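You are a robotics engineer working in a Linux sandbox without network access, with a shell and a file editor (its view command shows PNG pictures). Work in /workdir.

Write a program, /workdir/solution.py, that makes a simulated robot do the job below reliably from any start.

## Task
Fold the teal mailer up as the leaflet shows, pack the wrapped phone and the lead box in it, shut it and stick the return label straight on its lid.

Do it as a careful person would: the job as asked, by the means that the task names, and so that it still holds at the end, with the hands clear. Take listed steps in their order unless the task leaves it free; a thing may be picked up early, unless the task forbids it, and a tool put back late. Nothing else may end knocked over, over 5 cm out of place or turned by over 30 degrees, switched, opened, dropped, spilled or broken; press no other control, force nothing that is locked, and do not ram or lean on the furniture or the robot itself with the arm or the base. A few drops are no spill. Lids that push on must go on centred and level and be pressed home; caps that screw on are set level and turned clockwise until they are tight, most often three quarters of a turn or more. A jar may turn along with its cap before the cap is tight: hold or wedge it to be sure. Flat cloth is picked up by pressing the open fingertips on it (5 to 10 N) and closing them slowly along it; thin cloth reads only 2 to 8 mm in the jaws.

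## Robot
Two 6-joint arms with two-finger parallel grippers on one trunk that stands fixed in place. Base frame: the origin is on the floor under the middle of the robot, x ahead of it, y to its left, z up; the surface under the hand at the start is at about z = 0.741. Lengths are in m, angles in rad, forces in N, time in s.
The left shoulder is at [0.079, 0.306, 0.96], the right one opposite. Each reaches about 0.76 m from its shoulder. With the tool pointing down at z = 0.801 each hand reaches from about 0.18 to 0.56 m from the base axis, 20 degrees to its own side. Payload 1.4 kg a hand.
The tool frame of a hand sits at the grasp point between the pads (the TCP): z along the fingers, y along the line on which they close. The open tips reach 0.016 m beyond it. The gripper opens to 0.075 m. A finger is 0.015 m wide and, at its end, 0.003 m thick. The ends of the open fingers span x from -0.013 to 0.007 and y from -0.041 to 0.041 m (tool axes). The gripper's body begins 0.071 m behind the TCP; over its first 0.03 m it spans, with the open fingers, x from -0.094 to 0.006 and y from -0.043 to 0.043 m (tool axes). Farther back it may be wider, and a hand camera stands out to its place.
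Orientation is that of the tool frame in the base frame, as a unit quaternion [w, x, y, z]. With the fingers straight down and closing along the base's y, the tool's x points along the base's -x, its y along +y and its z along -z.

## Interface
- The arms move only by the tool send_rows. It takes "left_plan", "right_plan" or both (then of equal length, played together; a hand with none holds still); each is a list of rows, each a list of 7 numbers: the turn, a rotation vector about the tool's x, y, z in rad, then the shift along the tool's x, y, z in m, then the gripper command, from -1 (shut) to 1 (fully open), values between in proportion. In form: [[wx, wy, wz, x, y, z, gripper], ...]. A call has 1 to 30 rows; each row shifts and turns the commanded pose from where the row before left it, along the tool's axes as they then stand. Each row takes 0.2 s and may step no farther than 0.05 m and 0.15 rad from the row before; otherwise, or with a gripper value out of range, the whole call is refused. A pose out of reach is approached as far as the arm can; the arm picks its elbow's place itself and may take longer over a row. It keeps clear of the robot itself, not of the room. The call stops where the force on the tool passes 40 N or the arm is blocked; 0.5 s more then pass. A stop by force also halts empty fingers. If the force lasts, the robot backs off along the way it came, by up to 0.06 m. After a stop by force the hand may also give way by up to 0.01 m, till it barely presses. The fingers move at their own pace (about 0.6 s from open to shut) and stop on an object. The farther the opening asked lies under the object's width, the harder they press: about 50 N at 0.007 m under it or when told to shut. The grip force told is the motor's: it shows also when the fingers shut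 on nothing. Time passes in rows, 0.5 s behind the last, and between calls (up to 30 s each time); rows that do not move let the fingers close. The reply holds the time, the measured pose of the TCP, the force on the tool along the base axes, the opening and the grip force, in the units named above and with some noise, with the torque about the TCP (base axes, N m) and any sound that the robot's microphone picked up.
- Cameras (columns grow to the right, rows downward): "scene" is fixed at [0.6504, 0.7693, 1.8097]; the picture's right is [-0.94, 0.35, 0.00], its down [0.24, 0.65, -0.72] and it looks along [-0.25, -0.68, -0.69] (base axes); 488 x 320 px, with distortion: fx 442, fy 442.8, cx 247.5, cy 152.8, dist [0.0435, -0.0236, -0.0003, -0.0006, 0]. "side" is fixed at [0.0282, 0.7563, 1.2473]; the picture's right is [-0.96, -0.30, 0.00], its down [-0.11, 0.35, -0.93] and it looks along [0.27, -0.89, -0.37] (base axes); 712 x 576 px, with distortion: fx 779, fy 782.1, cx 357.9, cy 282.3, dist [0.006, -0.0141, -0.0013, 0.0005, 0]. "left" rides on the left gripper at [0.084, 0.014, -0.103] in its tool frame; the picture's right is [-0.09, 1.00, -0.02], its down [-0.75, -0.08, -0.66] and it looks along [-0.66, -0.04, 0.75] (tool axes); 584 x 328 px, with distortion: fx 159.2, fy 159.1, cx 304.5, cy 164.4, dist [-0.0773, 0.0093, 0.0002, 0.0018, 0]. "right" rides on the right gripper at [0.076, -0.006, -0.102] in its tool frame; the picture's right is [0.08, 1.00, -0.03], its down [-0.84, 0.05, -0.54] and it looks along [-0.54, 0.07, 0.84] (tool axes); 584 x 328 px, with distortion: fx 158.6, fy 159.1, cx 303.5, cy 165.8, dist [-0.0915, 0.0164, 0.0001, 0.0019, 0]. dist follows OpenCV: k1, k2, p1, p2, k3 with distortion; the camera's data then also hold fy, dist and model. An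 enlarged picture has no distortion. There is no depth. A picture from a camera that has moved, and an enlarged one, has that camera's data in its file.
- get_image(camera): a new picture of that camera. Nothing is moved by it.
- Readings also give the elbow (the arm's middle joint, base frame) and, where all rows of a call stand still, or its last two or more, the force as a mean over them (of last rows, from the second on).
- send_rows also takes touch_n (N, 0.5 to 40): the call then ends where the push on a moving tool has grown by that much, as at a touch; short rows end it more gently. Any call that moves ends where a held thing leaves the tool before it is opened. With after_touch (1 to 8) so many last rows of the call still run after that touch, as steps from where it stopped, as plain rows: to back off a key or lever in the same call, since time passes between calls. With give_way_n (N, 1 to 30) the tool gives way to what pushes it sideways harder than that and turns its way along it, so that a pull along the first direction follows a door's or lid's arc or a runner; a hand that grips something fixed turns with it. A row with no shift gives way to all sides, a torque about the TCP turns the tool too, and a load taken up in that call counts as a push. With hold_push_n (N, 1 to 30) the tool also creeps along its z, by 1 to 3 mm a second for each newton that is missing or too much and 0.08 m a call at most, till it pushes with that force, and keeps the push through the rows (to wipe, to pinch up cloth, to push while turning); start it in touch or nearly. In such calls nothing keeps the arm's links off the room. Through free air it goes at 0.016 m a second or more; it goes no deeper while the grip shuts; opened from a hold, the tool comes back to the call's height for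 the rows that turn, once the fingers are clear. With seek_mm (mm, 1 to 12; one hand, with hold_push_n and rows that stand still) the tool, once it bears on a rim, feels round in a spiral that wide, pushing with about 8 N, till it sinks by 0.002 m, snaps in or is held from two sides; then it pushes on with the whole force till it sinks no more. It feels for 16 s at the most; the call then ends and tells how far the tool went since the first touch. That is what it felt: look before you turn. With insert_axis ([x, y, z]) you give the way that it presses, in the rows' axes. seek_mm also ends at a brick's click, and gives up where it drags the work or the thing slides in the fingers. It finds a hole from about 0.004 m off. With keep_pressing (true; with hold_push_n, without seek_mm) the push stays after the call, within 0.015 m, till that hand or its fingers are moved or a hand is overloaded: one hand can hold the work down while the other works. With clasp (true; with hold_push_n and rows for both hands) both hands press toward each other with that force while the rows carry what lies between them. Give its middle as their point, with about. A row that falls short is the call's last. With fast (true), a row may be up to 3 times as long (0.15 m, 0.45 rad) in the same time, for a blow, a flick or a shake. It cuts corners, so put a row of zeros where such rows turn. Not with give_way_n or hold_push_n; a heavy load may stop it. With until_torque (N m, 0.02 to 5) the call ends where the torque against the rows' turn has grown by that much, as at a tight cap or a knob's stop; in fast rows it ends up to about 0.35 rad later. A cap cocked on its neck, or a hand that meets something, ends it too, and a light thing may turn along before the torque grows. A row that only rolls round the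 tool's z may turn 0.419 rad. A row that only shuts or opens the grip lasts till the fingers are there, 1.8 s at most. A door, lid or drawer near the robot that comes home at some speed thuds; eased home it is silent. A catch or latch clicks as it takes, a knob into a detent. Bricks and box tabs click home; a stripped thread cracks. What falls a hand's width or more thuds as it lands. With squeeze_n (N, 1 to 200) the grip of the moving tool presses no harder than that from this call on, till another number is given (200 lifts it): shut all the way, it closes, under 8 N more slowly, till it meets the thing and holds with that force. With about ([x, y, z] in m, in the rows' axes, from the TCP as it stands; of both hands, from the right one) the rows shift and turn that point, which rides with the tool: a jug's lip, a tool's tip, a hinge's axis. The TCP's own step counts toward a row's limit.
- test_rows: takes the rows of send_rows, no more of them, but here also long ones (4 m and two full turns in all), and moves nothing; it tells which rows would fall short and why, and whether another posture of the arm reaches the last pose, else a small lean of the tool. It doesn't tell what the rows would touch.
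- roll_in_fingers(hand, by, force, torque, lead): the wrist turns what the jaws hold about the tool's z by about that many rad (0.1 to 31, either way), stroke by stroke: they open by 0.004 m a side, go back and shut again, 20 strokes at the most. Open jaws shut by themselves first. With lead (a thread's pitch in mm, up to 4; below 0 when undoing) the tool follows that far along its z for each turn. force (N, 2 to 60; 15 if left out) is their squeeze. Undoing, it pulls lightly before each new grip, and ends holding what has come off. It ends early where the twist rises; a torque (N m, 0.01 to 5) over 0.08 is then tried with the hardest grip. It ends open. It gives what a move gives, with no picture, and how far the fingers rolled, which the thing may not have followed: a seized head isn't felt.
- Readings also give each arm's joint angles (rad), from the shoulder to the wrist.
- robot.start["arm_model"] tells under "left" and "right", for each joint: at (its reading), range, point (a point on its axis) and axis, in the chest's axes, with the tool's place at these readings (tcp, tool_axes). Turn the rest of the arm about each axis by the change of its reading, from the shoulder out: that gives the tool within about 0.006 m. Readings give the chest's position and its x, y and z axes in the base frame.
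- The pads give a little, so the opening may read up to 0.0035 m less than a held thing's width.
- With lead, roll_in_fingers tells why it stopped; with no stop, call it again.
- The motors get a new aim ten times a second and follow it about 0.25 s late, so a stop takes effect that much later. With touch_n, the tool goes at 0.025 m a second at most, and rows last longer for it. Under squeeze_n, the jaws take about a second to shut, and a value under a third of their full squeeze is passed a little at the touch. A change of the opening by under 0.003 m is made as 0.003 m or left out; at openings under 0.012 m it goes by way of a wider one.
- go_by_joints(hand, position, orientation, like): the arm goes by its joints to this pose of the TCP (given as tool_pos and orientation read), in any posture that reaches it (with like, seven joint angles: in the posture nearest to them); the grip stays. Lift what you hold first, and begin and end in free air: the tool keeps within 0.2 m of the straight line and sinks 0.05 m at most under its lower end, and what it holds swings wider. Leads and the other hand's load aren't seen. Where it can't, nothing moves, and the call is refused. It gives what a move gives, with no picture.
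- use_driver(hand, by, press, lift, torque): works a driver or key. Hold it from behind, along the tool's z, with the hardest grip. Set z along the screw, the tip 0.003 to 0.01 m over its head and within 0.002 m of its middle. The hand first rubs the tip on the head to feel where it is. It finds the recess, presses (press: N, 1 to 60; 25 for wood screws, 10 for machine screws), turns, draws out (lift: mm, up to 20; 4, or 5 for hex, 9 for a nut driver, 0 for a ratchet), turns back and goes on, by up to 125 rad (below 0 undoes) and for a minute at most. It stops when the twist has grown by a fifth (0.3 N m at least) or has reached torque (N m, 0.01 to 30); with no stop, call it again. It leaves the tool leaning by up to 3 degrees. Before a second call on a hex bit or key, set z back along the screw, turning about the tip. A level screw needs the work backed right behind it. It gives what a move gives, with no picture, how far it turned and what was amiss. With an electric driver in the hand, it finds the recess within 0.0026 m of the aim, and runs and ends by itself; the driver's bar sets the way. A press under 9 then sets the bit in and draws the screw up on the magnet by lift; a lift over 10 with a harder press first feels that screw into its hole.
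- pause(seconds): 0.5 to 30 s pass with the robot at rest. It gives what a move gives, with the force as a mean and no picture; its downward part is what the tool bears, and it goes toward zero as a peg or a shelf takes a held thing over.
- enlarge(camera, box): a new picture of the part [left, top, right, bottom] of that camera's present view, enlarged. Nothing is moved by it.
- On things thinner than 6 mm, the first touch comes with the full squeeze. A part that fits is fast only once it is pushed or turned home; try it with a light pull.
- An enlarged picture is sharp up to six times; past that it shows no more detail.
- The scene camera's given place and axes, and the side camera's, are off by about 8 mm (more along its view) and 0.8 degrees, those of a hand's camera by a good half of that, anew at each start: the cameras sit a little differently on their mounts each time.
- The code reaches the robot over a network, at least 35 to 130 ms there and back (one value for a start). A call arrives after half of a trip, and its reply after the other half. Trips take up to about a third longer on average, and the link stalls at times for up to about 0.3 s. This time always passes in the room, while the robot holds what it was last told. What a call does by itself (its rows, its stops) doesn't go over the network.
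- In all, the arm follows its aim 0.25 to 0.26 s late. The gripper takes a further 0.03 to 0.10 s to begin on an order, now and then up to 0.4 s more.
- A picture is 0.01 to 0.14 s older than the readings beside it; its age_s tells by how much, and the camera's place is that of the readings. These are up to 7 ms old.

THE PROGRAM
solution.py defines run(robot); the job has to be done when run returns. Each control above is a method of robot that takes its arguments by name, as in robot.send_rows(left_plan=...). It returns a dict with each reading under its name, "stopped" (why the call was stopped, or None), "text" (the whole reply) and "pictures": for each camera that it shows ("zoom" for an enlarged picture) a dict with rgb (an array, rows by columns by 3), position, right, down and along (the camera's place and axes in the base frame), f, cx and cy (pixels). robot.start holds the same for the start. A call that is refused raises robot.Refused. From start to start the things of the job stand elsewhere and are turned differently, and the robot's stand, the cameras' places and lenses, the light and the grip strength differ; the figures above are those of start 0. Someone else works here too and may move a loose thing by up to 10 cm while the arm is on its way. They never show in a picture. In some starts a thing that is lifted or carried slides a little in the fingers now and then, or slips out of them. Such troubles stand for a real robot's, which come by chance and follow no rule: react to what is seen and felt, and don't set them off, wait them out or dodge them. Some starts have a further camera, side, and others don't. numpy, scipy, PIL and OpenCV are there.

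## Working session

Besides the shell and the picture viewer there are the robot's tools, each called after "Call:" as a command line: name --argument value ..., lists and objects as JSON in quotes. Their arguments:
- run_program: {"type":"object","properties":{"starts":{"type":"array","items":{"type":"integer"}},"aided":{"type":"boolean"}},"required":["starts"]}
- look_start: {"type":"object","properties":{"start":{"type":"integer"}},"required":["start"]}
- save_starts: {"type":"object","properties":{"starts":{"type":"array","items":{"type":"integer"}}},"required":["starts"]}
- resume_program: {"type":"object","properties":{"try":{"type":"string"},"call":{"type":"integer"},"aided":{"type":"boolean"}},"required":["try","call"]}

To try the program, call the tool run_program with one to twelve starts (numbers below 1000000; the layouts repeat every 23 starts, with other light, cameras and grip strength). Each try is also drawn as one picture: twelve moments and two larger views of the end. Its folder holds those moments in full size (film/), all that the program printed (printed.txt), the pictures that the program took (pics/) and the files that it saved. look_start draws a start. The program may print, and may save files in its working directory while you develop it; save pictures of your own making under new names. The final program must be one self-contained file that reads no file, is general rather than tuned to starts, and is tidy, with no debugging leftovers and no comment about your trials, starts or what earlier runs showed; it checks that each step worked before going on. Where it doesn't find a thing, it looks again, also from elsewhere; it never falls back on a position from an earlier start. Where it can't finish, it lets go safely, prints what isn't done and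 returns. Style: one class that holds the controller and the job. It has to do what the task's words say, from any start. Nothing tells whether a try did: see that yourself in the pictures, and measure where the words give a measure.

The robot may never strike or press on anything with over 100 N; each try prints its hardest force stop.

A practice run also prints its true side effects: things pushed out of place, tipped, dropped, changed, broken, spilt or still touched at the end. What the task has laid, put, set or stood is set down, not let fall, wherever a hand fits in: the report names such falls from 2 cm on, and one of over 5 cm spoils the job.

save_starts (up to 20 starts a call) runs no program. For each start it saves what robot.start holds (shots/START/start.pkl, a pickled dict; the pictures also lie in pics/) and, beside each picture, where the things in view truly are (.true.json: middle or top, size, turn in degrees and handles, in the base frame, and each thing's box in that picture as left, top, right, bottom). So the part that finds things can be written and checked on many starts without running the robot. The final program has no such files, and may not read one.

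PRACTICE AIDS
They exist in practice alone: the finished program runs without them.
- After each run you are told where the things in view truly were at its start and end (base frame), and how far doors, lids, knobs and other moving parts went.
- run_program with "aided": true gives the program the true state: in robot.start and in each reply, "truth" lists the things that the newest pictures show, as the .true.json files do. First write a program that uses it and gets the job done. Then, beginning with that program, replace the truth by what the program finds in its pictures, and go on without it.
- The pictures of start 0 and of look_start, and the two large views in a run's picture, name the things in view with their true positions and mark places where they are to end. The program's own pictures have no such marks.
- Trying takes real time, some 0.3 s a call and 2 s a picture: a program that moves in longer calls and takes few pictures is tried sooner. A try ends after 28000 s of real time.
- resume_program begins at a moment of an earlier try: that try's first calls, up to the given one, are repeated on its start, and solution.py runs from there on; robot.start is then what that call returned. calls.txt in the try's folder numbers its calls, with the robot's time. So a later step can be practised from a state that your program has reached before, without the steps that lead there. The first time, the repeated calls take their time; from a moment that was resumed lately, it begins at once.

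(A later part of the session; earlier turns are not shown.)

```bash
cd /workdir/src; cat e_fold.py x_exp.py dev.py
```

```text
    # ------------------------------------------------------------ folding

    def ready(self, *hands):
        """Bring hands to where they overlook the mailer."""
        for hand in hands:
            self.fly(hand, self.at(hand, 170, max(-85, 260 - self.box[0, 3]), 140, 15,
                                   np.clip((self.box[0, 3] - 340) / 6, 0, 12), 10), 90)

    def drag(self, goal):
        """Slide the blank to a pose with a hand on each outer wall."""
        for _ in range(4):
            if norm((goal - self.box)[:2, 3]) < 10 and abs(wrap(heading(goal) - heading(self.box))) < 3.5:
                return
            shift, spots = goal @ inv(self.box), {}
            for hand in HANDS:
                options = [self.at(hand, 122, -10, 1, 10, back, roll).pose for roll in (90, 60) for back in (0, 10, 20, 30)]
                spots[hand] = min(options, key=lambda spot: round(
                    sum(self.shortfall(hand, raised(frame, 50)) for frame in (spot, shift @ spot))))
                self.fly(hand, Aim(raised(spots[hand], 20), 0), 90)
            self.move_both({hand: [spots[hand], Aim(spots[hand], 0, (0, 0, -3))] for hand in HANDS}, 40)
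            ends = {hand: shift @ self.tip(hand) for hand in HANDS}
            aims = {hand: shift @ spots[hand] for hand in HANDS}
            for _ in range(3):
                self.move_both({hand: [Aim(aims[hand], 0, (0, 0, -3))] for hand in HANDS}, 40)
                aims = {hand: pose((ends[hand] - self.tip(hand))[:3, 3].clip(-15, 15) * (0.8, 0.8, 0)) @ aims[hand]
                        for hand in HANDS}
            self.move_both({hand: [shift @ spots[hand], raised(shift @ spots[hand], 90)] for hand in HANDS})
            self.box = goal
            self.look()

    def hold(self, hand, u, v, out, back, roll, force, height=80):
        """Press the card onto the table with shut fingers, leaning back farther if the reach asks for it."""
        while back < 45 and self.box[0, 3] + v > 420 and self.shortfall(hand, self.at(hand, u, v, 40, out, back, roll).pose) > 1:
            back += 4
        spot = self.at(hand, u, v, 2, out, back, roll).pose
        self.fly(hand, Aim(raised(spot, 20), 0), height)
        self.move(hand, spot, Aim(spot, 0, (0, 0, -force)), speed=40)

    def let_go(self, hand):
        spot = self.arms[hand].goal
        self.move(hand, spot, raised(spot, 20), speed=60)

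    def bite(self, tilt, angle=32):
        """Turn the flat left wing up by its edge, which sticks to a pad that was seated on the table; the angle reached."""
        hand = "left"

        def pad(turn, beyond, above=0, force=0, press=0):
            reach, height = 82.5 + 50 * cos(turn) + beyond, 50 * sin(turn) + 6 * sin(tilt) + above
            return self.at(hand, reach, 174, height, 8 - 0.4 * turn, tilt, 0, 20, 1, (-force, 0, -press))

        self.fly(hand, pad(0, 6, 10), 30)
        self.settle(hand)
        self.move(hand, pad(0, 6, -1.5), pad(0, 6, -1.5, 0, 3), speed=18)
        self.move(hand, *[pad(0, -3, -1.5, force, 3) for force in (0, 2, 4, 6)], speed=18)
        for force in (8, 10, 12):
            self.where(hand, 'touch', 1)
            if self.box[:3, 0] @ (self.tip(hand) - pad(0, 0).pose)[:3, 3] >= 0:
                break
            self.move(hand, pad(0, -3, -1.5, force, 3))
        self.move(hand, pad(0, -3, -1.5, 5, 4), pad(0, -3, -1.5, 5, 18), pad(0, -3, -1.5, 6, 18))
        self.move(hand, pad(0, -3, 0, 6))
        seat, turn, reached = self.tip(hand)[2, 3], 0, 0
        log=[]
        while turn < angle + 10 and reached < angle - 3:
            turn += np.clip((angle - reached) / 3, 2, 8)
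            self.move(hand, pad(turn, -3, 0, 6), speed=15)
            rise = np.degrees(np.arcsin(np.clip((self.tip(hand)[2, 3] - seat) / 46, 0, 1)))
            log.append('%.0f:%.0f %.0f'%(turn,rise,norm((self.tip(hand) - pad(rise, -3).pose)[:2, 3])))
            if norm((self.tip(hand) - pad(rise, -3).pose)[:2, 3]) > 12:
                break
            reached = rise
        self.move(hand, pad(turn, -3, 0, 3), pad(turn, 0), pad(turn / 2, 14, 12), pad(turn / 2, 24, 12), speed=40)
        self.shot(half=30, p=self.tip(hand)[:3, 3], save=False);self.note(tilt,*log,'rest',self.ang('left lid wing'))
        return reached

    def scoop(self, tilt):
        """Catch the raised edge of the left wing with shut fingers, and roll them in under it."""
        hand, low = "left", 6 * sin(tilt) - 1

        def fingers(u, w, out, force=0, press=0):
            return self.at(hand, u, 174, low + w, out, tilt, push=(-force, 0, -press))

        self.move(hand, fingers(141, 12, 18), speed=60)
        self.settle(hand)
        self.move(hand, fingers(141, 0, 18), fingers(141, 0, 18, 0, 2),
                  *[fingers(131, 0, 18, force, 2) for force in (0, 2, 4, 5)], speed=18)
        self.move(hand, fingers(129, 8, 26, 3), fingers(122, 13, 46), speed=18)
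        self.move(hand, self.at(hand, 114, 172, 10, 60, 20), speed=30)
        self.shot(half=60, p=self.tip(hand)[:3, 3], save=False);self.where(hand, 'scoop')

    def overlap(self, touch, name, angle):
        """How far shut fingers would sink into a panel's outer face, were it folded by an angle, and that way."""
        index = NAMES.index(name)
        frame = self.box @ panel_frames({**self.folds, name: angle})[index]
        points = apply(inv(frame), self.bulk(Aim(touch, 0))[:2 * len(FINGER)])
        return CARD + points[panel_at(points) == index, 2].max(initial=-99), frame[:3, 2]

    def against(self, hand, name, angle, spot, lean):
        """An aim that lays the shut fingers on a panel's outer face, were it folded by an angle."""
        frame = self.box @ panel_frames({**self.folds, name: angle})[NAMES.index(name)]
        touch = pose(apply(frame, (SIDE[hand] * spot[0], spot[1], 0)), self.at(hand, 0, 0, 0, *lean).pose[:3, :3])
        depth, inward = self.overlap(touch, name, angle)
        touch = pose(-depth * inward) @ touch
        return Aim(raised(touch, max(0, self.box[2, 3] + 6 - touch[2, 3])), 0)

    def crease(self, hand, name, finger, start, turn):
        """Fold a panel well over and hold it there, so that it springs back only to about square."""
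        self.move(hand, *[finger(angle) for angle in np.linspace(start, turn, 8)], speed=50)
        aim = turn
        for _ in range(4):
            angles = np.arange(turn + 5, turn - 40, -1)
            felt = next((angle for angle in angles if self.overlap(self.tip(hand), name, angle)[0] > 0), turn - 40)
            if felt > turn - 2 or aim > turn + 28:
                break
            aim += min(1.3 * (turn - felt), 14)
            self.move(hand, finger(aim), speed=50)
        self.wait(3)
        self.shot(save=False);self.where(hand, 'over %.0f' % turn)

    def press_wall(self, hand, name, finger, start, force):
        """Fold a wall over till its ears bear on the sides, and press it on from there."""
        self.move(hand, *[finger(angle) for angle in np.linspace(start, 160, 7)], speed=50)
        push = self.box[:3, :3] @ (0, -0.55 * force * PANELS[name].outward[1], -force)
        self.move(hand, finger(160)._replace(push=push))
        self.wait(3)
        self.shot(save=False);self.where(hand, 'pressed %.0f' % force)
        self.move(hand, finger(160), *[finger(angle) for angle in (135, 110, 85, 70)], speed=70)

    def raise_back_wall(self):
        """Get the left fingers under the lid by way of its wing, and sweep the back wall up."""
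        hand = "left"
        tilt = next((tilt for tilt in range(0, 36, 3)
                     if self.shortfall(hand, self.at(hand, 100, 174, 30, -6, tilt).pose) < 0.5), 36)
        self.hold("right", 60, 175, 20, 15, 0, 16)
        self.fly(hand, self.at(hand, 130, 174, 40, 8, tilt, 0, 20), 70)
        if any(self.bite(tilt) > 20 for _ in range(3)):
            self.scoop(tilt)
            self.let_go("right")
            self.hold("right", -20, -34, 25, 10, 90, 12)
            path = [(70, 168, 9, 62, 20), (70, 155, 22, 69, 14), (70, 130, 42, 72, 6), (70, 105, 56, 72, 0),
                    (70, 80, 60, 72, 0), (70, 55, 52, 68, -2), (70, 25, 40, 64, -4), (70, 63, 48, 66, -2),
                    (70, 100, 30, 68, 3), (165, 100, 50, 55, 12)]
            self.move(hand, *[self.at(hand, *point) for point in path], speed=40)
        self.let_go("right")
        self.ready(*HANDS)
        self.folds["back wall"] = 55
        self.look("back wall", "left lid wing")

    def crease_back_wall(self, force=11):
        hand = "left"

        def finger(angle):
            return self.against(hand, "back wall", angle, (68, np.interp(angle, (85, 160), (103, 110))), (np.interp(angle, (70, 130), (70, 60)), -3, 0))

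        self.hold("right", -22, -92, 5, 38, 90, 12, 50)
        way_in = [self.at(hand, *point) for point in ((180, 60, 80, 40, 10), (165, 108, 42, 60, 10), (70, 105, 30, 62, 5))]
        self.move(hand, *way_in)
        self.move(hand, self.at(hand, 70, 88, 50, 68, 0), speed=50)
        self.press_wall(hand, "back wall", finger, 85, force)
        self.move(hand, *way_in[::-1])
        self.let_go("right")
        self.ready(*HANDS)
        self.folds["back wall"] = 85
        self.look("back wall", "lid")

    def turned(self, aim, point, axes):
        """An aim turned about a point of the mailer's frame."""
        return aim._replace(pose=self.box @ pose(point, axes) @ pose(np.negative(point)) @ inv(self.box) @ aim.pose)

    def raise_front_wall(self):
        """Tip the mailer by the lid's right wing, so that the left fingers get under the front wall."""
        hand, tilt = "left", self.folds["back wall"] - 87

        def wing(u, w, gap, forward=tilt):
            return self.turned(self.at("right", u, 56, w, 45, 0, 90, gap), (0, 56, 0), rx(forward))

        def edge(angle, gap=0, radius=32):
            return self.turned(self.at(hand, 62, -56, radius, 10, 0, 90, gap), (0, -56, 0), rx(90 - angle))

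        def finger(angle):
            return self.against(hand, "front wall", angle, (68, -np.interp(angle, (45, 90), (106, 100))), (42, 20, 90))

        upright = wing(114, 126, 0, 6)
        self.move("right", wing(160, 150, 60), wing(114, 126, 60), wing(114, 126, 13))
        self.squeeze("right", 15)
        self.move("right", upright, self.turned(upright, (138, 0, 0), ry(12)), speed=40)
        self.fly(hand, self.at(hand, 62, -140, 22, 5, 30, 90, 60, -1), 90)
        self.move(hand, self.at(hand, 62, -92, 22, 5, 43, 90, 60, -1), speed=50)
        self.move_both({"right": [upright], hand: [self.at(hand, 62, -88, 23, 5, 43, 90, 30, -1)]}, speed=40)
        self.move(hand, self.at(hand, 62, -88, 21, 5, 43, 90, 13, -1), speed=20)
        self.squeeze(hand, 25)
        self.move_both({"right": [wing(114, 126, 0)], hand: [edge(47)]}, speed=50)
        self.release("right", 60)
        self.move("right", wing(165, 150, 60), speed=70)
        self.move(hand, *[edge(angle) for angle in (65, 85, 105)], speed=50)
        self.move(hand, *[edge(angle) for angle in (85, 65)], speed=50)
        self.release(hand, 30)
        self.move(hand, edge(65, 30, 80), self.at(hand, 90, -120, 90, 30, 20, 90))
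        self.ready(*HANDS)
        self.folds["front wall"] = 50
        self.look("front wall")
        self.hold("right", 0, 22, 42, 10, 90, 12, 100)
        start = self.folds["front wall"] - 12
        self.move(hand, self.at(hand, 90, -125, 90, 42, 20, 90), self.at(hand, 68, -125, 35, 42, 20, 90), finger(start))
        self.press_wall(hand, "front wall", finger, start, 1)
        self.let_go("right")
        self.ready(*HANDS)
        self.folds["front wall"] = 85
        self.look("front wall", "left front ear", "right front ear")

    def fold_ear(self, hand, end, turn=148):
        """Sweep an ear inward, low down and with the very fingertips, so that its wall stays up."""
        name, sign = f"{hand} {end} ear", 1 if end == "back" else -1
        # Along the ear's turn: its angle, the finger's place on the flat blank, and its lean out and back.
        course = np.transpose({"back": [(-15, 129, 82, 50, 26), (50, 129, 70, 50, 26), (90, 129, 68, 48, 28), (140, 129, 67, 30, 38)],
                               "front": [(-15, 131, 72, 48, 24), (50, 130, 68, 52, 20), (90, 129, 68, 53, 16), (140, 129, 67, 52, 15)]}[end])

        def finger(angle):
            u, v, out, back = (np.interp(angle, course[0], values) for values in course[1:])
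            return self.against(hand, name, angle, (u, sign * v), (out, back, 0))

        def beside(aim, outward, upward):
            return Aim(pose(self.box[:3, :3] @ (outward * SIDE[hand], 0, upward)) @ aim.pose, 0)

        start = self.folds[name] - 15
        self.move(hand, beside(finger(start), 35, 40), finger(start))
        self.crease(hand, name, finger, start, turn)
        self.move(hand, *[finger(angle) for angle in np.linspace(turn, 60, 5)[1:]], speed=60)
        self.move(hand, beside(finger(60), 45, 40))
        self.folds[name] = 0.57 * turn

    def wall_grip(self, hand, gap=0, press=0, tip=0, height=3):
        """An aim with the front wall between the fingers, one of which stands on the base; tipped to that side."""
        aim = self.at(hand, 68, -56 - gap / 12, height, 10, 1.5, 90, gap, push=(0, 0, -press))
        return self.turned(aim, (SIDE[hand] * 91, 0, 0), ry(SIDE[hand] * tip))

    def take_front_wall(self, hand):
        self.fly(hand, self.wall_grip(hand, 40, height=25), 80)
        self.move(hand, self.wall_grip(hand, 13, height=6), speed=50)
        self.settle(hand)
        self.squeeze(hand, 3)
        self.move(hand, self.wall_grip(hand), self.wall_grip(hand, press=8), speed=20)
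        self.squeeze(hand, 30)
        self.folds["front wall"] = 88

    def leave_front_wall(self, hand):
        self.move(hand, self.arms[hand].goal)
        self.release(hand, 24)
        self.move(hand, raised(self.arms[hand].goal, 80))

    def fold_ears(self, hand):
        self.take_front_wall(OTHER[hand])
        self.look(hands=[hand])
        for end in ("back", "front"):
            self.fold_ear(hand, end)
        self.ready(hand)
        self.look(f"{hand} back ear", f"{hand} front ear", hands=[hand])

    def straddle(self, hand, outer, bend):
        """The inner finger on a side's inner wall, and the outer finger behind its outer wall, at these folds."""
        out = np.interp(outer + bend, (90, 135, 180, 265), (48, 40, 28, 0))
        u = 91 + 58 * cos(outer) + 40 * cos(outer + bend) - 6 * sin(bend / 2) ** 2
        w = 58 * sin(outer) + 40 * sin(outer + bend) + 3 * sin(bend)
        upto = min(outer, 90)
        gap = min((95 + 58 * cos(upto) - u) / cos(out), ((95 - u) * sin(upto) + w * cos(upto)) / sin(upto + out))
        return self.at(hand, u, -8, w, out, min(40, 12 + (outer + bend) / 7), 0, np.clip(gap, 14 * (bend > 20), OPEN), -1)

    def right_back_wall(self):
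        """Push the back wall upright again after its ears have been folded."""
        hand = "left"
        way_in = [self.at(hand, *point) for point in ((180, 60, 80, 40, 10), (165, 95, 45, 60, 10), (70, 92, 40, 62, 5))]
        self.move(hand, *way_in)
        self.move(hand, self.at(hand, 70, 47, 47, 64, 0), speed=40)
        self.wait(4)
        self.shot(save=False);self.where(hand, 'nudge')
        self.move(hand, *way_in[::-1])
        self.ready(hand)
        self.folds["back wall"] = 87
        self.look("back wall", hands=[hand])

    def fold_side(self, hand):
        """Roll a side over its ears and home, while the other hand holds the front wall."""
        other = OTHER[hand]
        parts = [f"{hand} {part}" for part in ("outer wall", "wall top", "inner wall", "front ear", "back ear")]
        self.move(other, self.wall_grip(other, press=1, tip=11), speed=30)
        self.fly(hand, self.at(hand, 222, -8, 30, 35, 15, 0), 110)
        self.move(hand, self.at(hand, 186, -8, 18, 45, 15, 0), speed=50)
        self.peek('tipped')
        self.move(other, self.wall_grip(other, press=1), self.wall_grip(other, press=10), speed=30)
        self.move(hand, *[self.straddle(hand, outer, 14) for outer in (25, 40, 55, 70, 80)], speed=35)
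        self.move(hand, *[self.straddle(hand, 92, bend) for bend in (15, 35, 55, 75, 90)], speed=35)
        self.wait(0.5);self.see(hand, 'bent', -1);self.checkpoint('bent' + hand[0])
        self.lock_side(hand)
        self.folds.update(dict.fromkeys(parts, 88))
        self.ready(hand)
        self.peek('end')
        self.look(hands=[hand])

    def lock_side(self, hand):
        down = np.array([0, 0, -1.0])
        for bend in (112, 135, 155):
            self.move(hand, self.straddle(hand, 90, bend)._replace(push=2 * down), speed=35)
        self.see(hand, '155', -1)
        self.move(hand, self.at(hand, 91, -4, 26, 0, 38, 0, 13), speed=20)
        self.squeeze(hand, 6)
        self.wait(1);self.see(hand, 'pinch')
        self.move(hand, self.at(hand, 91, 0, 18, 0, 38, 0, push=12 * down), speed=10)
        self.see(hand, 'down')
        self.move(hand, self.at(hand, 91, -4, 18, 0, 38, 0))
        self.release(hand, 13)
        self.move(hand, self.at(hand, 91, -4, 22, 0, 38, 0, 50))
        self.fly(hand, self.at(hand, 100, -40, 100, 10, 30, 0, 60), 90)

    def c1(self):
        self.report()
        self.x0=self.box[0,3]
        self.work=pose((np.clip(350,self.x0-55,max(self.x0+10,285)),20,self.box[2,3]),rz(-90))
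        self.clear_away()

    def d1(self):
        self.drag(self.work)

    def d2(self):
        self.work[0,3]=428
        self.work[1,3]=70
        self.drag(self.work)

    def el(self): self.fold_ears('left')
    def er(self): self.fold_ears('right');self.leave_front_wall('left');self.ready('left');self.look()
    def sl(self): self.fold_side('left')
    def sr(self): self.fold_side('right')
    def fix(self): self.release('left', 0)



    def t1(self):
        hand='left';other='right'
        self.fly(hand, self.at(hand, 100, -40, 100, 10, 30, 0, 40), 90)
        self.move(other, self.arms[other].goal)
        self.release(other, 30)
        self.fly(other, self.at(other, 100, -40, 100, 10, 30, 0, 30), 90)
        self.ready(*HANDS);self.wait(10)
        self.adopt()
        self.checkpoint('free')
        P=apply(self.box, lattice((-90,-56,0),(-80,56,60),200))
        self.fly(other, self.at(other, 20, -10, 75, 25, 10, 90, 40), 90)
        self.snap(other,P)
        self.fly(hand, self.at(hand,88,-4,66,15,10,90,0),100)
        self.settle(hand)
        for f in (5,10,18,26):
            self.move(hand, self.at(hand,88,-4,59,15,10,90,0,0,(0,0,-f)), speed=20);self.see(hand,'push%d'%f)
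        print(self.reply['text'])
        self.let_go(hand);self.wait(2)
        self.see(hand,'open');self.snap(other,P)


# ================================================================ development harness
import pickle, base64, zlib, time, sys, traceback
np.set_printoptions(suppress=True, linewidth=220, precision=1)
OUT = open('out.txt', 'w')
def vec(a, d=0): return '(' + ','.join('%.*f' % (d, x) for x in a) + ')'
def short(n): return ''.join(w[0] for w in n.split()) if 'wing' not in n else n[0]+'W'
STRICT = True
class Spy:
    def __init__(s, robot): s.r = robot; s.n = 0; s.truth = {}; s.fresh = set(); s.take(robot.start); s.t = robot.start['time_s']
    def take(s, r, moved=True):
        if moved: s.fresh = set()
        for t in r.get('truth', []):
            n = t['name'].replace('teal mailer ', ''); s.truth[n] = t; s.fresh.add(n)
    def __getattr__(s, k):
        f = getattr(s.r, k)
        if k in ('start', 'Refused'): return f
        def g(**kw):
            r = f(**kw); s.n += 1; s.take(r, k not in ('enlarge', 'get_image', 'test_rows')); s.t = r.get('time_s', s.t)
            if k in ('send_rows', 'go_by_joints', 'pause'):
                extra = [l for l in r['text'].split('\n') if not l.startswith(('left_', 'right_', 'chest', 'time_s')) and ('joints allow' not in l or 'reach' in l or 'lean' in l) and not l.startswith('stops so far')]
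                extra += [l[-90:] for l in r['text'].split('\n') if l not in extra and re.search('click|thud|sound|heard|crack', l)]
                if extra: print('  !! call', s.n, 't%.0f' % s.t, [a for a in kw if 'plan' in a], 'STOP' if r['stopped'] else '', ' '.join(extra).replace('out of reach, approached as far as the arm can','short').replace('; the commanded pose is now the measured one','')[:330], file=OUT, flush=True)
                if r['stopped'] and STRICT and 'left the tool' not in r['text']: raise RuntimeError('force stop')
            return r
        return g
class Dev(Packer):
    saved = []
    def note(s, *a): print('[%d t%.0f c%.0f]' % (s.robot.n, s.robot.t, time.process_time()), *a, file=OUT, flush=True)
    def true_box(s):
        m = s.robot.truth['teal mailer']; return pose(1e3*np.array(m['centre']), rz(m['yaw']))
    def report(s, tag=''):
        R = s.robot
        f = ' '.join('%s=%.0f%s' % (short(n), s.folds[n], '(%.0f)' % R.truth[n]['now'] if n in R.fresh else '') for n in NAMES[1:] if abs(s.folds[n]) > 2 or n in R.fresh and abs(R.truth[n]['now']) > 2)
        e = ''
        if 'teal mailer' in R.fresh:
            if not hasattr(s, 'G'): s.G = s.box[:3, 3] - s.true_box()[:3, 3]; s.note('gauge', s.G)
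            e = 'err %s %.1f tilt %s' % ((s.box[:2, 3] - s.G[:2] - s.true_box()[:2, 3]).round(), heading(s.box) - heading(s.true_box()), R.truth['teal mailer']['tilt'])
        s.note(tag, s.box[:2, 3].round(), '%.1f' % heading(s.box), e, f)
    def interpret(s, views, ranges):
        before = dict(box=s.box, folds=dict(s.folds), ranges=ranges, n=s.robot.n, views=[(v.pose, v.f, v.centre, cv2.imencode('.png', v.rgb.round().astype(np.uint8))[1]) for v in views], truth={n: s.robot.truth[n] for n in s.robot.fresh})
        r = Packer.interpret(s, views, ranges)
        pickle.dump(dict(before, after=(s.box, s.folds)), open('look%04d.pkl' % s.robot.n, 'wb'))
        s.report('look %d %.2f' % (r.count, r.share))
        if STRICT and (r.share < .3 or any(abs(s.folds[n] - s.ang(n)) > 45 for n in NAMES[1:])): raise RuntimeError('lost')
        return r
    def view(s, hand, points=None, corner=None):
        v = Packer.view(s, hand, points, corner)
        if KEEP: pickle.dump(dict(view=(v.pose, v.f, v.centre, cv2.imencode('.png', v.rgb.round().astype(np.uint8))[1]), box=s.box, folds=s.folds, truth=s.robot.truth), open('view%04d.pkl' % s.robot.n, 'wb'))
        return v
    def move_both(s, paths, speed=100):
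        r = Packer.move_both(s, paths, speed)
        for h in paths:
            a = s.arms[h]
            print(SIDE[h], norm(a.push), *a.joints.round(4), *s.read_joints(h), *a.sense.round(2), *s.error_terms(h, a.joints, a.sense)[1].round(2), file=open('lag.txt', 'a'))
        return r
    def where(s, hand, tag='', finger=0):
        m = [SIDE[hand], 1, 1]; B = inv(s.box)
        s.note(tag, hand[0], vec(apply(B @ s.tip(hand), (0, -SIDE[hand]*finger*500*s.reply[hand+'_finger_gap'], 0))*m, 1), 'miss', vec(B[:3, :3] @ (s.tip(hand) - s.arms[hand].goal)[:3, 3]*m), 'rot %.0f' % np.degrees(norm(untwist(inv(s.tip(hand)) @ s.arms[hand].goal)[3:])), 'F', vec(B[:3, :3] @ s.reply[hand+'_ft_force']*m), 'gap %.1f' % (1e3*s.reply[hand+'_finger_gap']),
               ' '.join('%s=%.0f' % (short(n), s.robot.truth[n]['now']) for n in NAMES[1:] if n in s.robot.fresh and abs(s.robot.truth[n]['now']) > 2))
    def pad(s, hand, finger=1): return apply(inv(s.box) @ s.tip(hand), (0, -SIDE[hand]*finger*500*s.reply[hand+'_finger_gap'], 0))*[SIDE[hand], 1, 1]
    def ang(s, n): return s.robot.truth[n]['now'] if n in s.robot.fresh else np.nan
    def things(s):
        s.note('things', *['%s %s %.0f err %s %.0f%s' % (t.name[:4], vec(p[:2, 3]), heading(p), vec(p[:2, 3] - s.G[:2] - 1e3*np.array(s.robot.truth[t.name]['centre'][:2])), wrap(heading(p) - s.robot.truth[t.name]['yaw'], 90), '' if t.name in s.robot.fresh else '?') for t, p in s.places.items() if t.name in s.robot.truth])
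    def shot(s, cam='side', half=170, p=None, save=True):
        S = s.cams.get(cam)
        if S is None: return
        q = apply(inv(s.camera_pose(S)), apply(s.box, (0, 20, 60)) if p is None else p); u = S['f']*q[:2]/q[2] + (S['cx'], S['cy']); k = half*S['f']/q[2]; H, W = S['shape']
        r = s.robot.enlarge(camera=cam, box=[int(max(0, u[0]-k*W/H)), int(max(0, u[1]-k)), int(min(W, u[0]+k*W/H)), int(min(H, u[1]+k))])
        if save: cv2.imwrite('s%04d.png' % s.robot.n, r['pictures']['zoom']['rgb'][..., ::-1])
    def peek(s, tag='', *names):
        s.shot(); s.shot('scene', save=False); R = s.robot
        for h in HANDS:
            if not {'front wall','back wall'} <= R.fresh: R.get_image(camera=h)
        B = inv(s.box); m = R.truth['teal mailer']
        loc = lambda n: vec(apply(B, 1e3*np.array(R.truth[n]['centre']) + s.G)) if n in R.fresh else '?'
        s.note(tag, loc('teal mailer'), 'yaw %.0f tilt %s' % (m['yaw'] - heading(s.box), m['tilt']), *[short(n) + loc(n) for n in names], *['%s=%.0f' % (short(n), R.truth[n]['now']) for n in NAMES[1:] if n in R.fresh and abs(R.truth[n]['now']) > 2])
    def snap(s, hand, points=None):
        v = s.view(hand, points); cv2.imwrite('s%04d.png' % s.robot.n, np.uint8(v.rgb[::-1, ::-1, ::-1]))
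    def see(s, hand, tag='', finger=0):
        s.peek(); s.robot.fresh = set(); s.where(hand, tag, finger)
    def adopt(s):
        s.peek('adopt'); m = s.true_box(); s.box = pose(np.r_[m[:2, 3] + s.G[:2], s.box[2, 3]], m[:3, :3])
        for n in NAMES[1:]: s.folds[n] = s.robot.truth[n]['now'] if n in s.robot.fresh else s.folds[n]
    def checkpoint(s, name):
        d = {k: v for k, v in s.__dict__.items() if k not in ('robot', 'reply')}; d['places'] = {t.name: p for t, p in s.places.items()}
        pickle.dump(dict(d=d, n=s.robot.n, key=s.reply['left_joint angles']+s.reply['right_joint angles']), open('ck_%s.pkl' % name, 'wb')); s.note('== checkpoint', name, 'call', s.robot.n)
def run(robot):
    spy = Spy(robot); stages = STAGES
    if RESUME:
        key = np.array(robot.start['left_joint angles']+robot.start['right_joint angles'])
        ck = min(pickle.loads(zlib.decompress(base64.b64decode(RESUME))), key=lambda c: abs(key-c['key']).max())
        job = Dev.__new__(Dev); job.__dict__.update(ck['d']); job.robot = spy; job.reply = robot.start; spy.n = ck['n']
        for a in job.arms.values(): a.astray = getattr(a, 'astray', False)
        job.places = {t: ck['d']['places'][t.name] for t in (PHONE, LEAD_BOX, LABEL) if t.name in ck['d'].get('places', {})}
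    else:
        job = Dev(spy); job.cams = {k: dict({a: b for a, b in v.items() if a != 'rgb'}, shape=v['rgb'].shape[:2]) for k, v in robot.start['pictures'].items()}
    try:
        for name in stages:
            getattr(job, name)(); job.wait(0.5); job.checkpoint(name)
    except Exception:
        job.note('FAILED', repr(sys.exc_info()[1]), [(f.name, f.lineno) for f in traceback.extract_tb(sys.exc_info()[2])][1:])

        job.wait(0.5)
        for n in NAMES[1:]: job.folds[n] = spy.truth[n]['now'] if n in spy.truth else job.folds[n]
        job.checkpoint('fail')
```

```bash
cd /workdir/src; cat c_see.py
```

```text
    # ------------------------------------------------------------ sight

    @staticmethod
    def camera_pose(picture):
        return pose(1e3 * np.array(picture["position"]), squared([picture[k] for k in ("right", "down", "along")]))

    def eye(self, hand):
        arm = self.arms[hand]
        return self.tip(hand) @ arm.mount @ twist(arm.errors[4])

    def view(self, hand, points=None, corner=None):
        """An undistorted picture from a hand's camera, enlarged to hold the given points or one corner."""
        f, centre, size = self.arms[hand].lens
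        middle, half = size / 2, size / 2
        if corner is not None:
            middle, half = size * (0.5 + 0.24 * np.array(corner)), 0.26 * size
        if points is not None:
            seen = apply(inv(self.eye(hand)), points)
            pixels = np.clip(f * seen[:, :2] / np.maximum(seen[:, 2:], 10) + centre, 0, size)
            half = size * np.clip(((np.ptp(pixels, axis=0) / 2 + 12) / size).max(), 0.1, 0.5)
            middle = np.clip((pixels.min(0) + pixels.max(0)) / 2, half, size - half)
        box = np.round(np.r_[middle - half, middle + half]).astype(int).tolist()
        picture = self.robot.enlarge(camera=hand, box=box)["pictures"]["zoom"]
        rgb = cv2.GaussianBlur(picture["rgb"].astype(np.float32), (0, 0), 0.7)
        return View(self.eye(hand), picture["f"], np.array([picture["cx"], picture["cy"]]), rgb, *self.find_teal(rgb))

    @staticmethod
    def find_teal(rgb):
        """How teal each pixel is, and its vote for being card: 1, -1, or 0 where it is too dark to tell."""
        hue = np.log((rgb[..., 1:].mean(2) + 8) / (rgb[..., 0] + 8))
        card = hue > 0.55 * np.median(np.r_[0.5, hue[hue > 0.25]])
        dark = rgb[..., 1] < 0.8 * np.median(np.r_[80, rgb[card, 1]])
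        return rgb @ np.float32([-1.25, 0.5, 0.5]), np.float32(np.where(card, 1, dark - 1.0))

    @staticmethod
    def project(view, points):
        seen = apply(inv(view.pose), points)
        return view.f * seen[..., :2] / np.maximum(seen[..., 2:], 1) + view.centre

    @staticmethod
    def sample(image, pixels, outside=np.nan):
        """An image's values at an array of pixels."""
        grid = np.float32(pixels).reshape(-1, pixels.shape[-2], 2)
        values = cv2.remap(image, grid, None, cv2.INTER_LINEAR, borderValue=(outside,) * 3)
        return values.reshape(pixels.shape[:-1] + image.shape[2:])

    def outline(self, names=NAMES, box=None, folds=None):
        """Points along the edges of some of the mailer's panels."""
        chosen = np.isin(EDGES.panel, [NAMES.index(name) for name in names])
        frames = ((self.box if box is None else box) @ panel_frames(self.folds if folds is None else folds))
        frames = frames[EDGES.panel[chosen]]
        return np.einsum("nij,nj->ni", frames[:, :3, :3], EDGES.place[chosen]) + frames[:, :3, 3]

    def visible_edges(self, view, box, folds):
        """The edge points that a view should show: places, pixels, outward normals there, panels."""
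        frames = box @ panel_frames(folds)
        back = inv(frames)
        eyes = (back @ view.pose[:, 3])[:, :3]
        face = np.sign(eyes[EDGES.panel, 2])
        bent = np.array([folds[name] for name in NAMES])[EDGES.hinge] > 35
        broad = abs(eyes[EDGES.panel, 2]) > 0.15 * norm(eyes[EDGES.panel] - EDGES.place, axis=1)
        keep = broad & ((EDGES.hinge == 0) | bent & (face < 0))
        panel = EDGES.panel[keep]
        axes = frames[panel, :3, :3]
        place, tangent, outward = (np.einsum("nij,nj->ni", axes, vectors[keep])
                                   for vectors in (EDGES.place, EDGES.tangent, EDGES.outward))
        place += frames[panel, :3, 3] + CARD * face[keep, None] * axes[:, :, 2]
        local = place @ back[:, :3, :3].transpose(0, 2, 1) + back[:, None, :3, 3]
        share = eyes[:, None, 2] / (eyes[:, None, 2] - local[..., 2] + 1e-9)
        pierced = panel_at(eyes[:, None] + share[..., None] * (local - eyes[:, None]))
        hidden = ((share > 0) & (share < 0.997) & (pierced == np.arange(len(NAMES))[:, None])).any(0)
        pixel = self.project(view, place)
        normal = (self.project(view, place + tangent) - pixel)[:, ::-1] * (1, -1)
        normal *= np.sign(((self.project(view, place + outward) - pixel) * normal).sum(1))[:, None]
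        normal /= norm(normal, axis=1)[:, None] + 1e-9
        keep = ~hidden & (pixel > 3).all(1) & (pixel < np.array(view.teal.shape[::-1]) - 4).all(1)
        return place[keep], pixel[keep], normal[keep], panel[keep]

    def edge_strength(self, view, pixel, normal, reach):
        """How much the picture looks like a teal panel's edge at offsets along the normals."""
        offsets = np.arange(-reach - 2, reach + 2.01, 0.5)
        line = pixel[:, None] + offsets[:, None] * normal[:, None]
        aside = normal[:, None, ::-1] * (1.5, -1.5)
        teal = sum(self.sample(view.teal, line + k * aside) for k in (-1, 0, 1)) / 3
        inside = teal[:, :-8]
        drop = (teal[:, 2:-6] + teal[:, 3:-5] - teal[:, 5:-3] - teal[:, 6:-2]) / 2
        strength = np.nan_to_num(np.maximum(drop, -0.5 * drop))
        return offsets[4:-4], strength, np.nan_to_num(inside)

    def fit(self, views, box, folds, hinges=(), slack=(15, 15, 1, 0.002, 0.002, 0.1), reaches=(16, 10, 6, 4, 3)):
        """Pull the mailer's pose and some of its folds onto the edges in the views."""
        spread = np.r_[slack, [10] * len(hinges)]
        total, folds = np.zeros(len(spread)), dict(folds)
        result = SimpleNamespace(box=box, folds=folds, count=0, share=0, information=None)
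        for reach in reaches:
            matches = [self.match_edges(view, box, folds, hinges, reach) for view in views]
            slope, miss, found = (np.concatenate(part) for part in zip(*matches))
            if found.sum() < 15:
                return result
            step = np.zeros(len(spread))
            for width in (1, 0.5, 0.25, 0.2):
                weight = found / (1 + ((miss - slope @ step) / (width * reach)) ** 2) ** 2
                information = slope.T @ (slope * weight[:, None])
                step = np.linalg.solve(information + np.diag(spread ** -2.0),
                                       slope.T @ (weight * miss) - total / spread ** 2)
            total += step
            box = box @ twist(step)
            for name, change in zip(hinges, step[6:]):
                folds[name] += change
        close = found & (abs(miss - slope @ step) < 1.5)
        return SimpleNamespace(box=box, folds=folds, count=close.sum(), share=close.mean(), information=information)

    def match_edges(self, view, box, folds, hinges, reach):
        """For each visible edge point: its pixel's rates of change, the offset of its edge, whether one was found."""
        place, pixel, normal, panel = self.visible_edges(view, box, folds)
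        if not len(place):
            return np.zeros((0, 6 + len(hinges))), np.zeros(0), np.zeros(0, bool)
        offsets, strength, inside = self.edge_strength(view, pixel, normal, reach)
        peak = (strength[:, 1:-1] >= strength[:, :-2]) & (strength[:, 1:-1] > strength[:, 2:])
        contrast = (strength / (abs(inside) + 15) * (inside > 6))[:, 1:-1] * peak
        best = (np.minimum(contrast, 0.3) * (1 - 0.5 * abs(offsets[1:-1]) / reach)).argmax(1)
        rows = np.arange(len(best))
        before, top, after = (strength[rows, best + k] for k in range(3))
        miss = offsets[best + 1] + np.clip(0.25 * (before - after) / np.minimum(before - 2 * top + after, -1e-6), -1, 1)
        motions = [np.broadcast_to(axis, place.shape) for axis in box[:3, :3].T]
        motions += [np.cross(axis, place - box[:3, 3]) for axis in box[:3, :3].T]
        frames = box @ panel_frames(folds)
        for name in hinges:
            index, (_, hinge, outward, _) = NAMES.index(name), PANELS[name]
            axis = np.radians(frames[index, :3, :3] @ (outward[1], -outward[0], 0))
            motions.append(np.cross(axis, place - apply(frames[index], (*hinge, 0))) * CARRIES[index, panel, None])
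        moved = self.project(view, place + 1e-4 * np.array(motions))
        return 1e4 * ((moved - pixel) * normal).sum(2).T, miss, contrast[rows, best] > 0.07

    def search(self, views, box, reach, turn):
        """The place near a pose where the mailer, folded as it is, best covers the teal in the views."""
        grid = np.array(list(product(np.arange(-205, 210, 15), np.arange(-110, 280, 15), [0])), float)
        grid = grid[panel_at(grid) < 255]
        frames = panel_frames(self.folds)[panel_at(grid)]
        skin = np.einsum("nij,nj->ni", frames[:, :3, :3], grid) + frames[:, :3, 3]
        for _ in range(3):
            shifts = np.array(list(product(*[np.linspace(-reach, reach, 13)] * 2, [0])))
            options = []
            for angle in np.linspace(-turn, turn, 11):
                turned = box @ pose(axes=rz(angle))
                points = apply(turned, skin) + shifts[:, None]
                cover = sum(self.sample(view.vote, self.project(view, points), 0).mean(1) for view in views)
                options.append((cover.max(), pose(shifts[cover.argmax()]) @ turned))
            box = max(options, key=lambda option: option[0])[1]
            reach, turn = reach / 4, turn / 3.5
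        return box

    def cover(self, views, box, folds):
        """The teal area within the mailer's outline in the views, less the area that is not teal."""
        frames, area = box @ panel_frames(folds), 0
        corners = [apply(frame, np.c_[panel.outline, np.zeros(len(panel.outline))])
                   for frame, panel in zip(frames, PANELS.values())]
        for view in views:
            shape = np.zeros(view.vote[::2, ::2].shape, np.float32)
            for points in corners:
                cv2.fillPoly(shape, [np.int32(4 * self.project(view, points).clip(-3e3, 3e3))], 1, shift=3)
            area += (shape * view.vote[::2, ::2]).sum() * (2 * norm((view.pose - box)[:3, 3]) / view.f) ** 2
        return area

    def support(self, views, box, folds):
        """How well the views agree with a state of the mailer, by its outline and its edges."""
        score = self.cover(views, box, folds) / 1000
        for view in views:
            _, pixel, normal, _ = self.visible_edges(view, box, folds)
            if len(pixel):
                _, strength, inside = self.edge_strength(view, pixel, normal, 3)
                contrast = (strength / (abs(inside) + 15) * (inside > 6)).max(1)
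                score += (np.minimum(contrast, 0.2) - 0.07 * abs(self.sample(view.vote, pixel, 0))).sum()
        return score

    def scan(self, views, name):
        """The fold of one hinge that the views support best."""
        angles = np.arange(-50, 140, 3.0)
        scores = [self.support(views, self.box, {**self.folds, name: angle}) for angle in angles]
        scores = np.convolve(scores, [0.25, 0.5, 0.25], "valid") - abs(angles[1:-1] - self.folds[name]) / 100
        return angles[1 + scores.argmax()]

    def look(self, *names, hands=HANDS):
        """Find the mailer and its folds anew; the named hinges are searched over their whole range."""
        points = np.vstack([self.outline(folds={**self.folds, **dict.fromkeys(names, angle)}) for angle in (0, 90)])
        return self.interpret([self.view(hand, points) for hand in hands], names)

    def interpret(self, views, names):
        def refit(box, reaches=(16, 10, 6, 4, 3)):
            return self.fit(views, box, self.folds, [name for name in NAMES if self.folds[name]], reaches=reaches)

        found = refit(self.box)
        if found.share < 0.5:
            moved = refit(self.search(views, self.box, 110, 30))
            found = max(found, moved, key=lambda state: self.support(views, state.box, state.folds))
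        self.box, self.folds = self.level(found.box), found.folds
        for name in [*names, *NAMES[1:]]:
            covers = [self.cover(views, self.box, {**self.folds, name: angle})
                      for angle in (self.folds[name], *range(-45, 130, 15))]
            if max(covers) > covers[0] + 700 or name in names:
                self.folds[name] = self.scan(views, name)
                found = refit(self.box, (8, 5, 3))
                self.box, self.folds = self.level(found.box), found.folds
                names = [other for other in names if other != name]
        return found

    def level(self, box):
        return pose((*box[:2, 3], self.box[2, 3]), rz(heading(box)))

    # ------------------------------------------------------------ calibration

    def sight_blank(self, hand, guess):
        """The flat blank's pose as one hand's camera sees it, with what is needed to calibrate by it."""
        view = self.view(hand, apply(guess, 1.25 * EDGES.place))
        slack = (50, 50, 50, 0.1, 0.1, 0.2)
        found = self.fit([view], guess, self.folds, slack=slack, reaches=(30, 20, 12, 8, 5, 3, 3))
        if found.share < 0.6:
            again = self.fit([view], self.search([view], guess, 130, 40), self.folds, slack=slack,
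                             reaches=(30, 20, 12, 8, 5, 3, 3))
            found = max(found, again, key=lambda result: result.count)
        if found.count < 100 or found.share < 0.45:
            return None
        joints = self.read_joints(hand)
        noise = 0.3 * inv(found.information) + np.diag([0.3] * 3 + [0.001] * 3) ** 2
        return SimpleNamespace(box=found.box, seen=inv(view.pose) @ found.box, joints=joints,
                               terms=self.error_terms(hand, joints, self.arms[hand].sense),
                               weight=np.linalg.cholesky(inv(noise)).T)

    def fit_errors(self, hand, sights):
        """The arm's errors and the blank's pose that explain the sights best, and each sight's misfit."""
        arm = self.arms[hand]

        def unpack(x):
            return x[:30].reshape(5, 6) * ERROR_SIZE, self.box @ twist(x[30:] * (50, 50, 50, 0.003, 0.003, 0.2))

        def misfits(x):
            errors, box = unpack(x)
            mount = arm.mount @ twist(errors[4])
            eyes = [self.chain(hand, s.joints + (errors[:4] * s.terms).sum(0))[0] @ mount for s in sights]
            return np.array([s.weight @ untwist(inv(eye @ s.seen) @ box) for eye, s in zip(eyes, sights)])

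        x = np.zeros(36)
        for loss in ("linear", "soft_l1"):
            x = least_squares(lambda x: np.r_[misfits(x).ravel(), x], x, loss=loss, f_scale=3, max_nfev=6).x
        return (*unpack(x), np.sqrt((misfits(x) ** 2).mean(1)))

    def calibrate(self):
        """Find the blank, and each arm's errors from views of it in many postures."""
        self.move_both({hand: [self.rest_pose(hand)] for hand in HANDS}, 200)
        self.box = self.search([self.view(hand) for hand in HANDS], self.box, 240, 70)
        postures = [(130, 60, 150, 20, 0, 0), (190, 20, 75, 10, 0, 30), (60, 40, 110, -5, 5, 0),
                    (0, 70, 130, 10, 30, -15), (70, 110, 150, 35, 25, 10), (60, 50, 100, 55, 10, 0),
                    (150, 70, 80, 50, -15, 20), (60, 70, 140, 35, -20, 70), (120, 60, 90, 10, 0, 95),
                    (40, 40, 150, 10, 30, 80), (110, 20, 90, 25, 45, 60), (170, 60, 170, 25, 10, 40)]
        blanks = {}
        for hand in HANDS:
            sign, sights = SIDE[hand], []
            anchor = np.array([np.clip(self.box[0, 3], 320, 420), np.clip(self.box[1, 3], -80, 30), self.box[2, 3]])
            for k, (u, v, w, out, back, roll) in enumerate(postures):
                axes = rz(-90) @ ry(sign * out) @ rx(back) @ rz(sign * roll) @ DOWN
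                goal = pose(anchor + (v, -sign * u, w), axes)
                self.move(hand, Aim(goal, 0), goal, speed=200)
                sight = self.sight_blank(hand, sights[-1].box if sights else self.box)
                sights += [sight] if sight else []
            self.park(hand)
            self.arms[hand].errors, blanks[hand], misfit = self.fit_errors(hand, sights)
            self.note("cal", hand, len(sights), misfit.round(1), untwist(blanks[hand]).round(3))
        middle = blend(blanks["left"], blanks["right"], 0.5)
        self.box = pose(middle[:3, 3], rz(heading(middle)))
        for hand, arm in self.arms.items():
            arm.base = self.box @ inv(blanks[hand])
            arm.goal = self.tip(hand, arm.joints)
```

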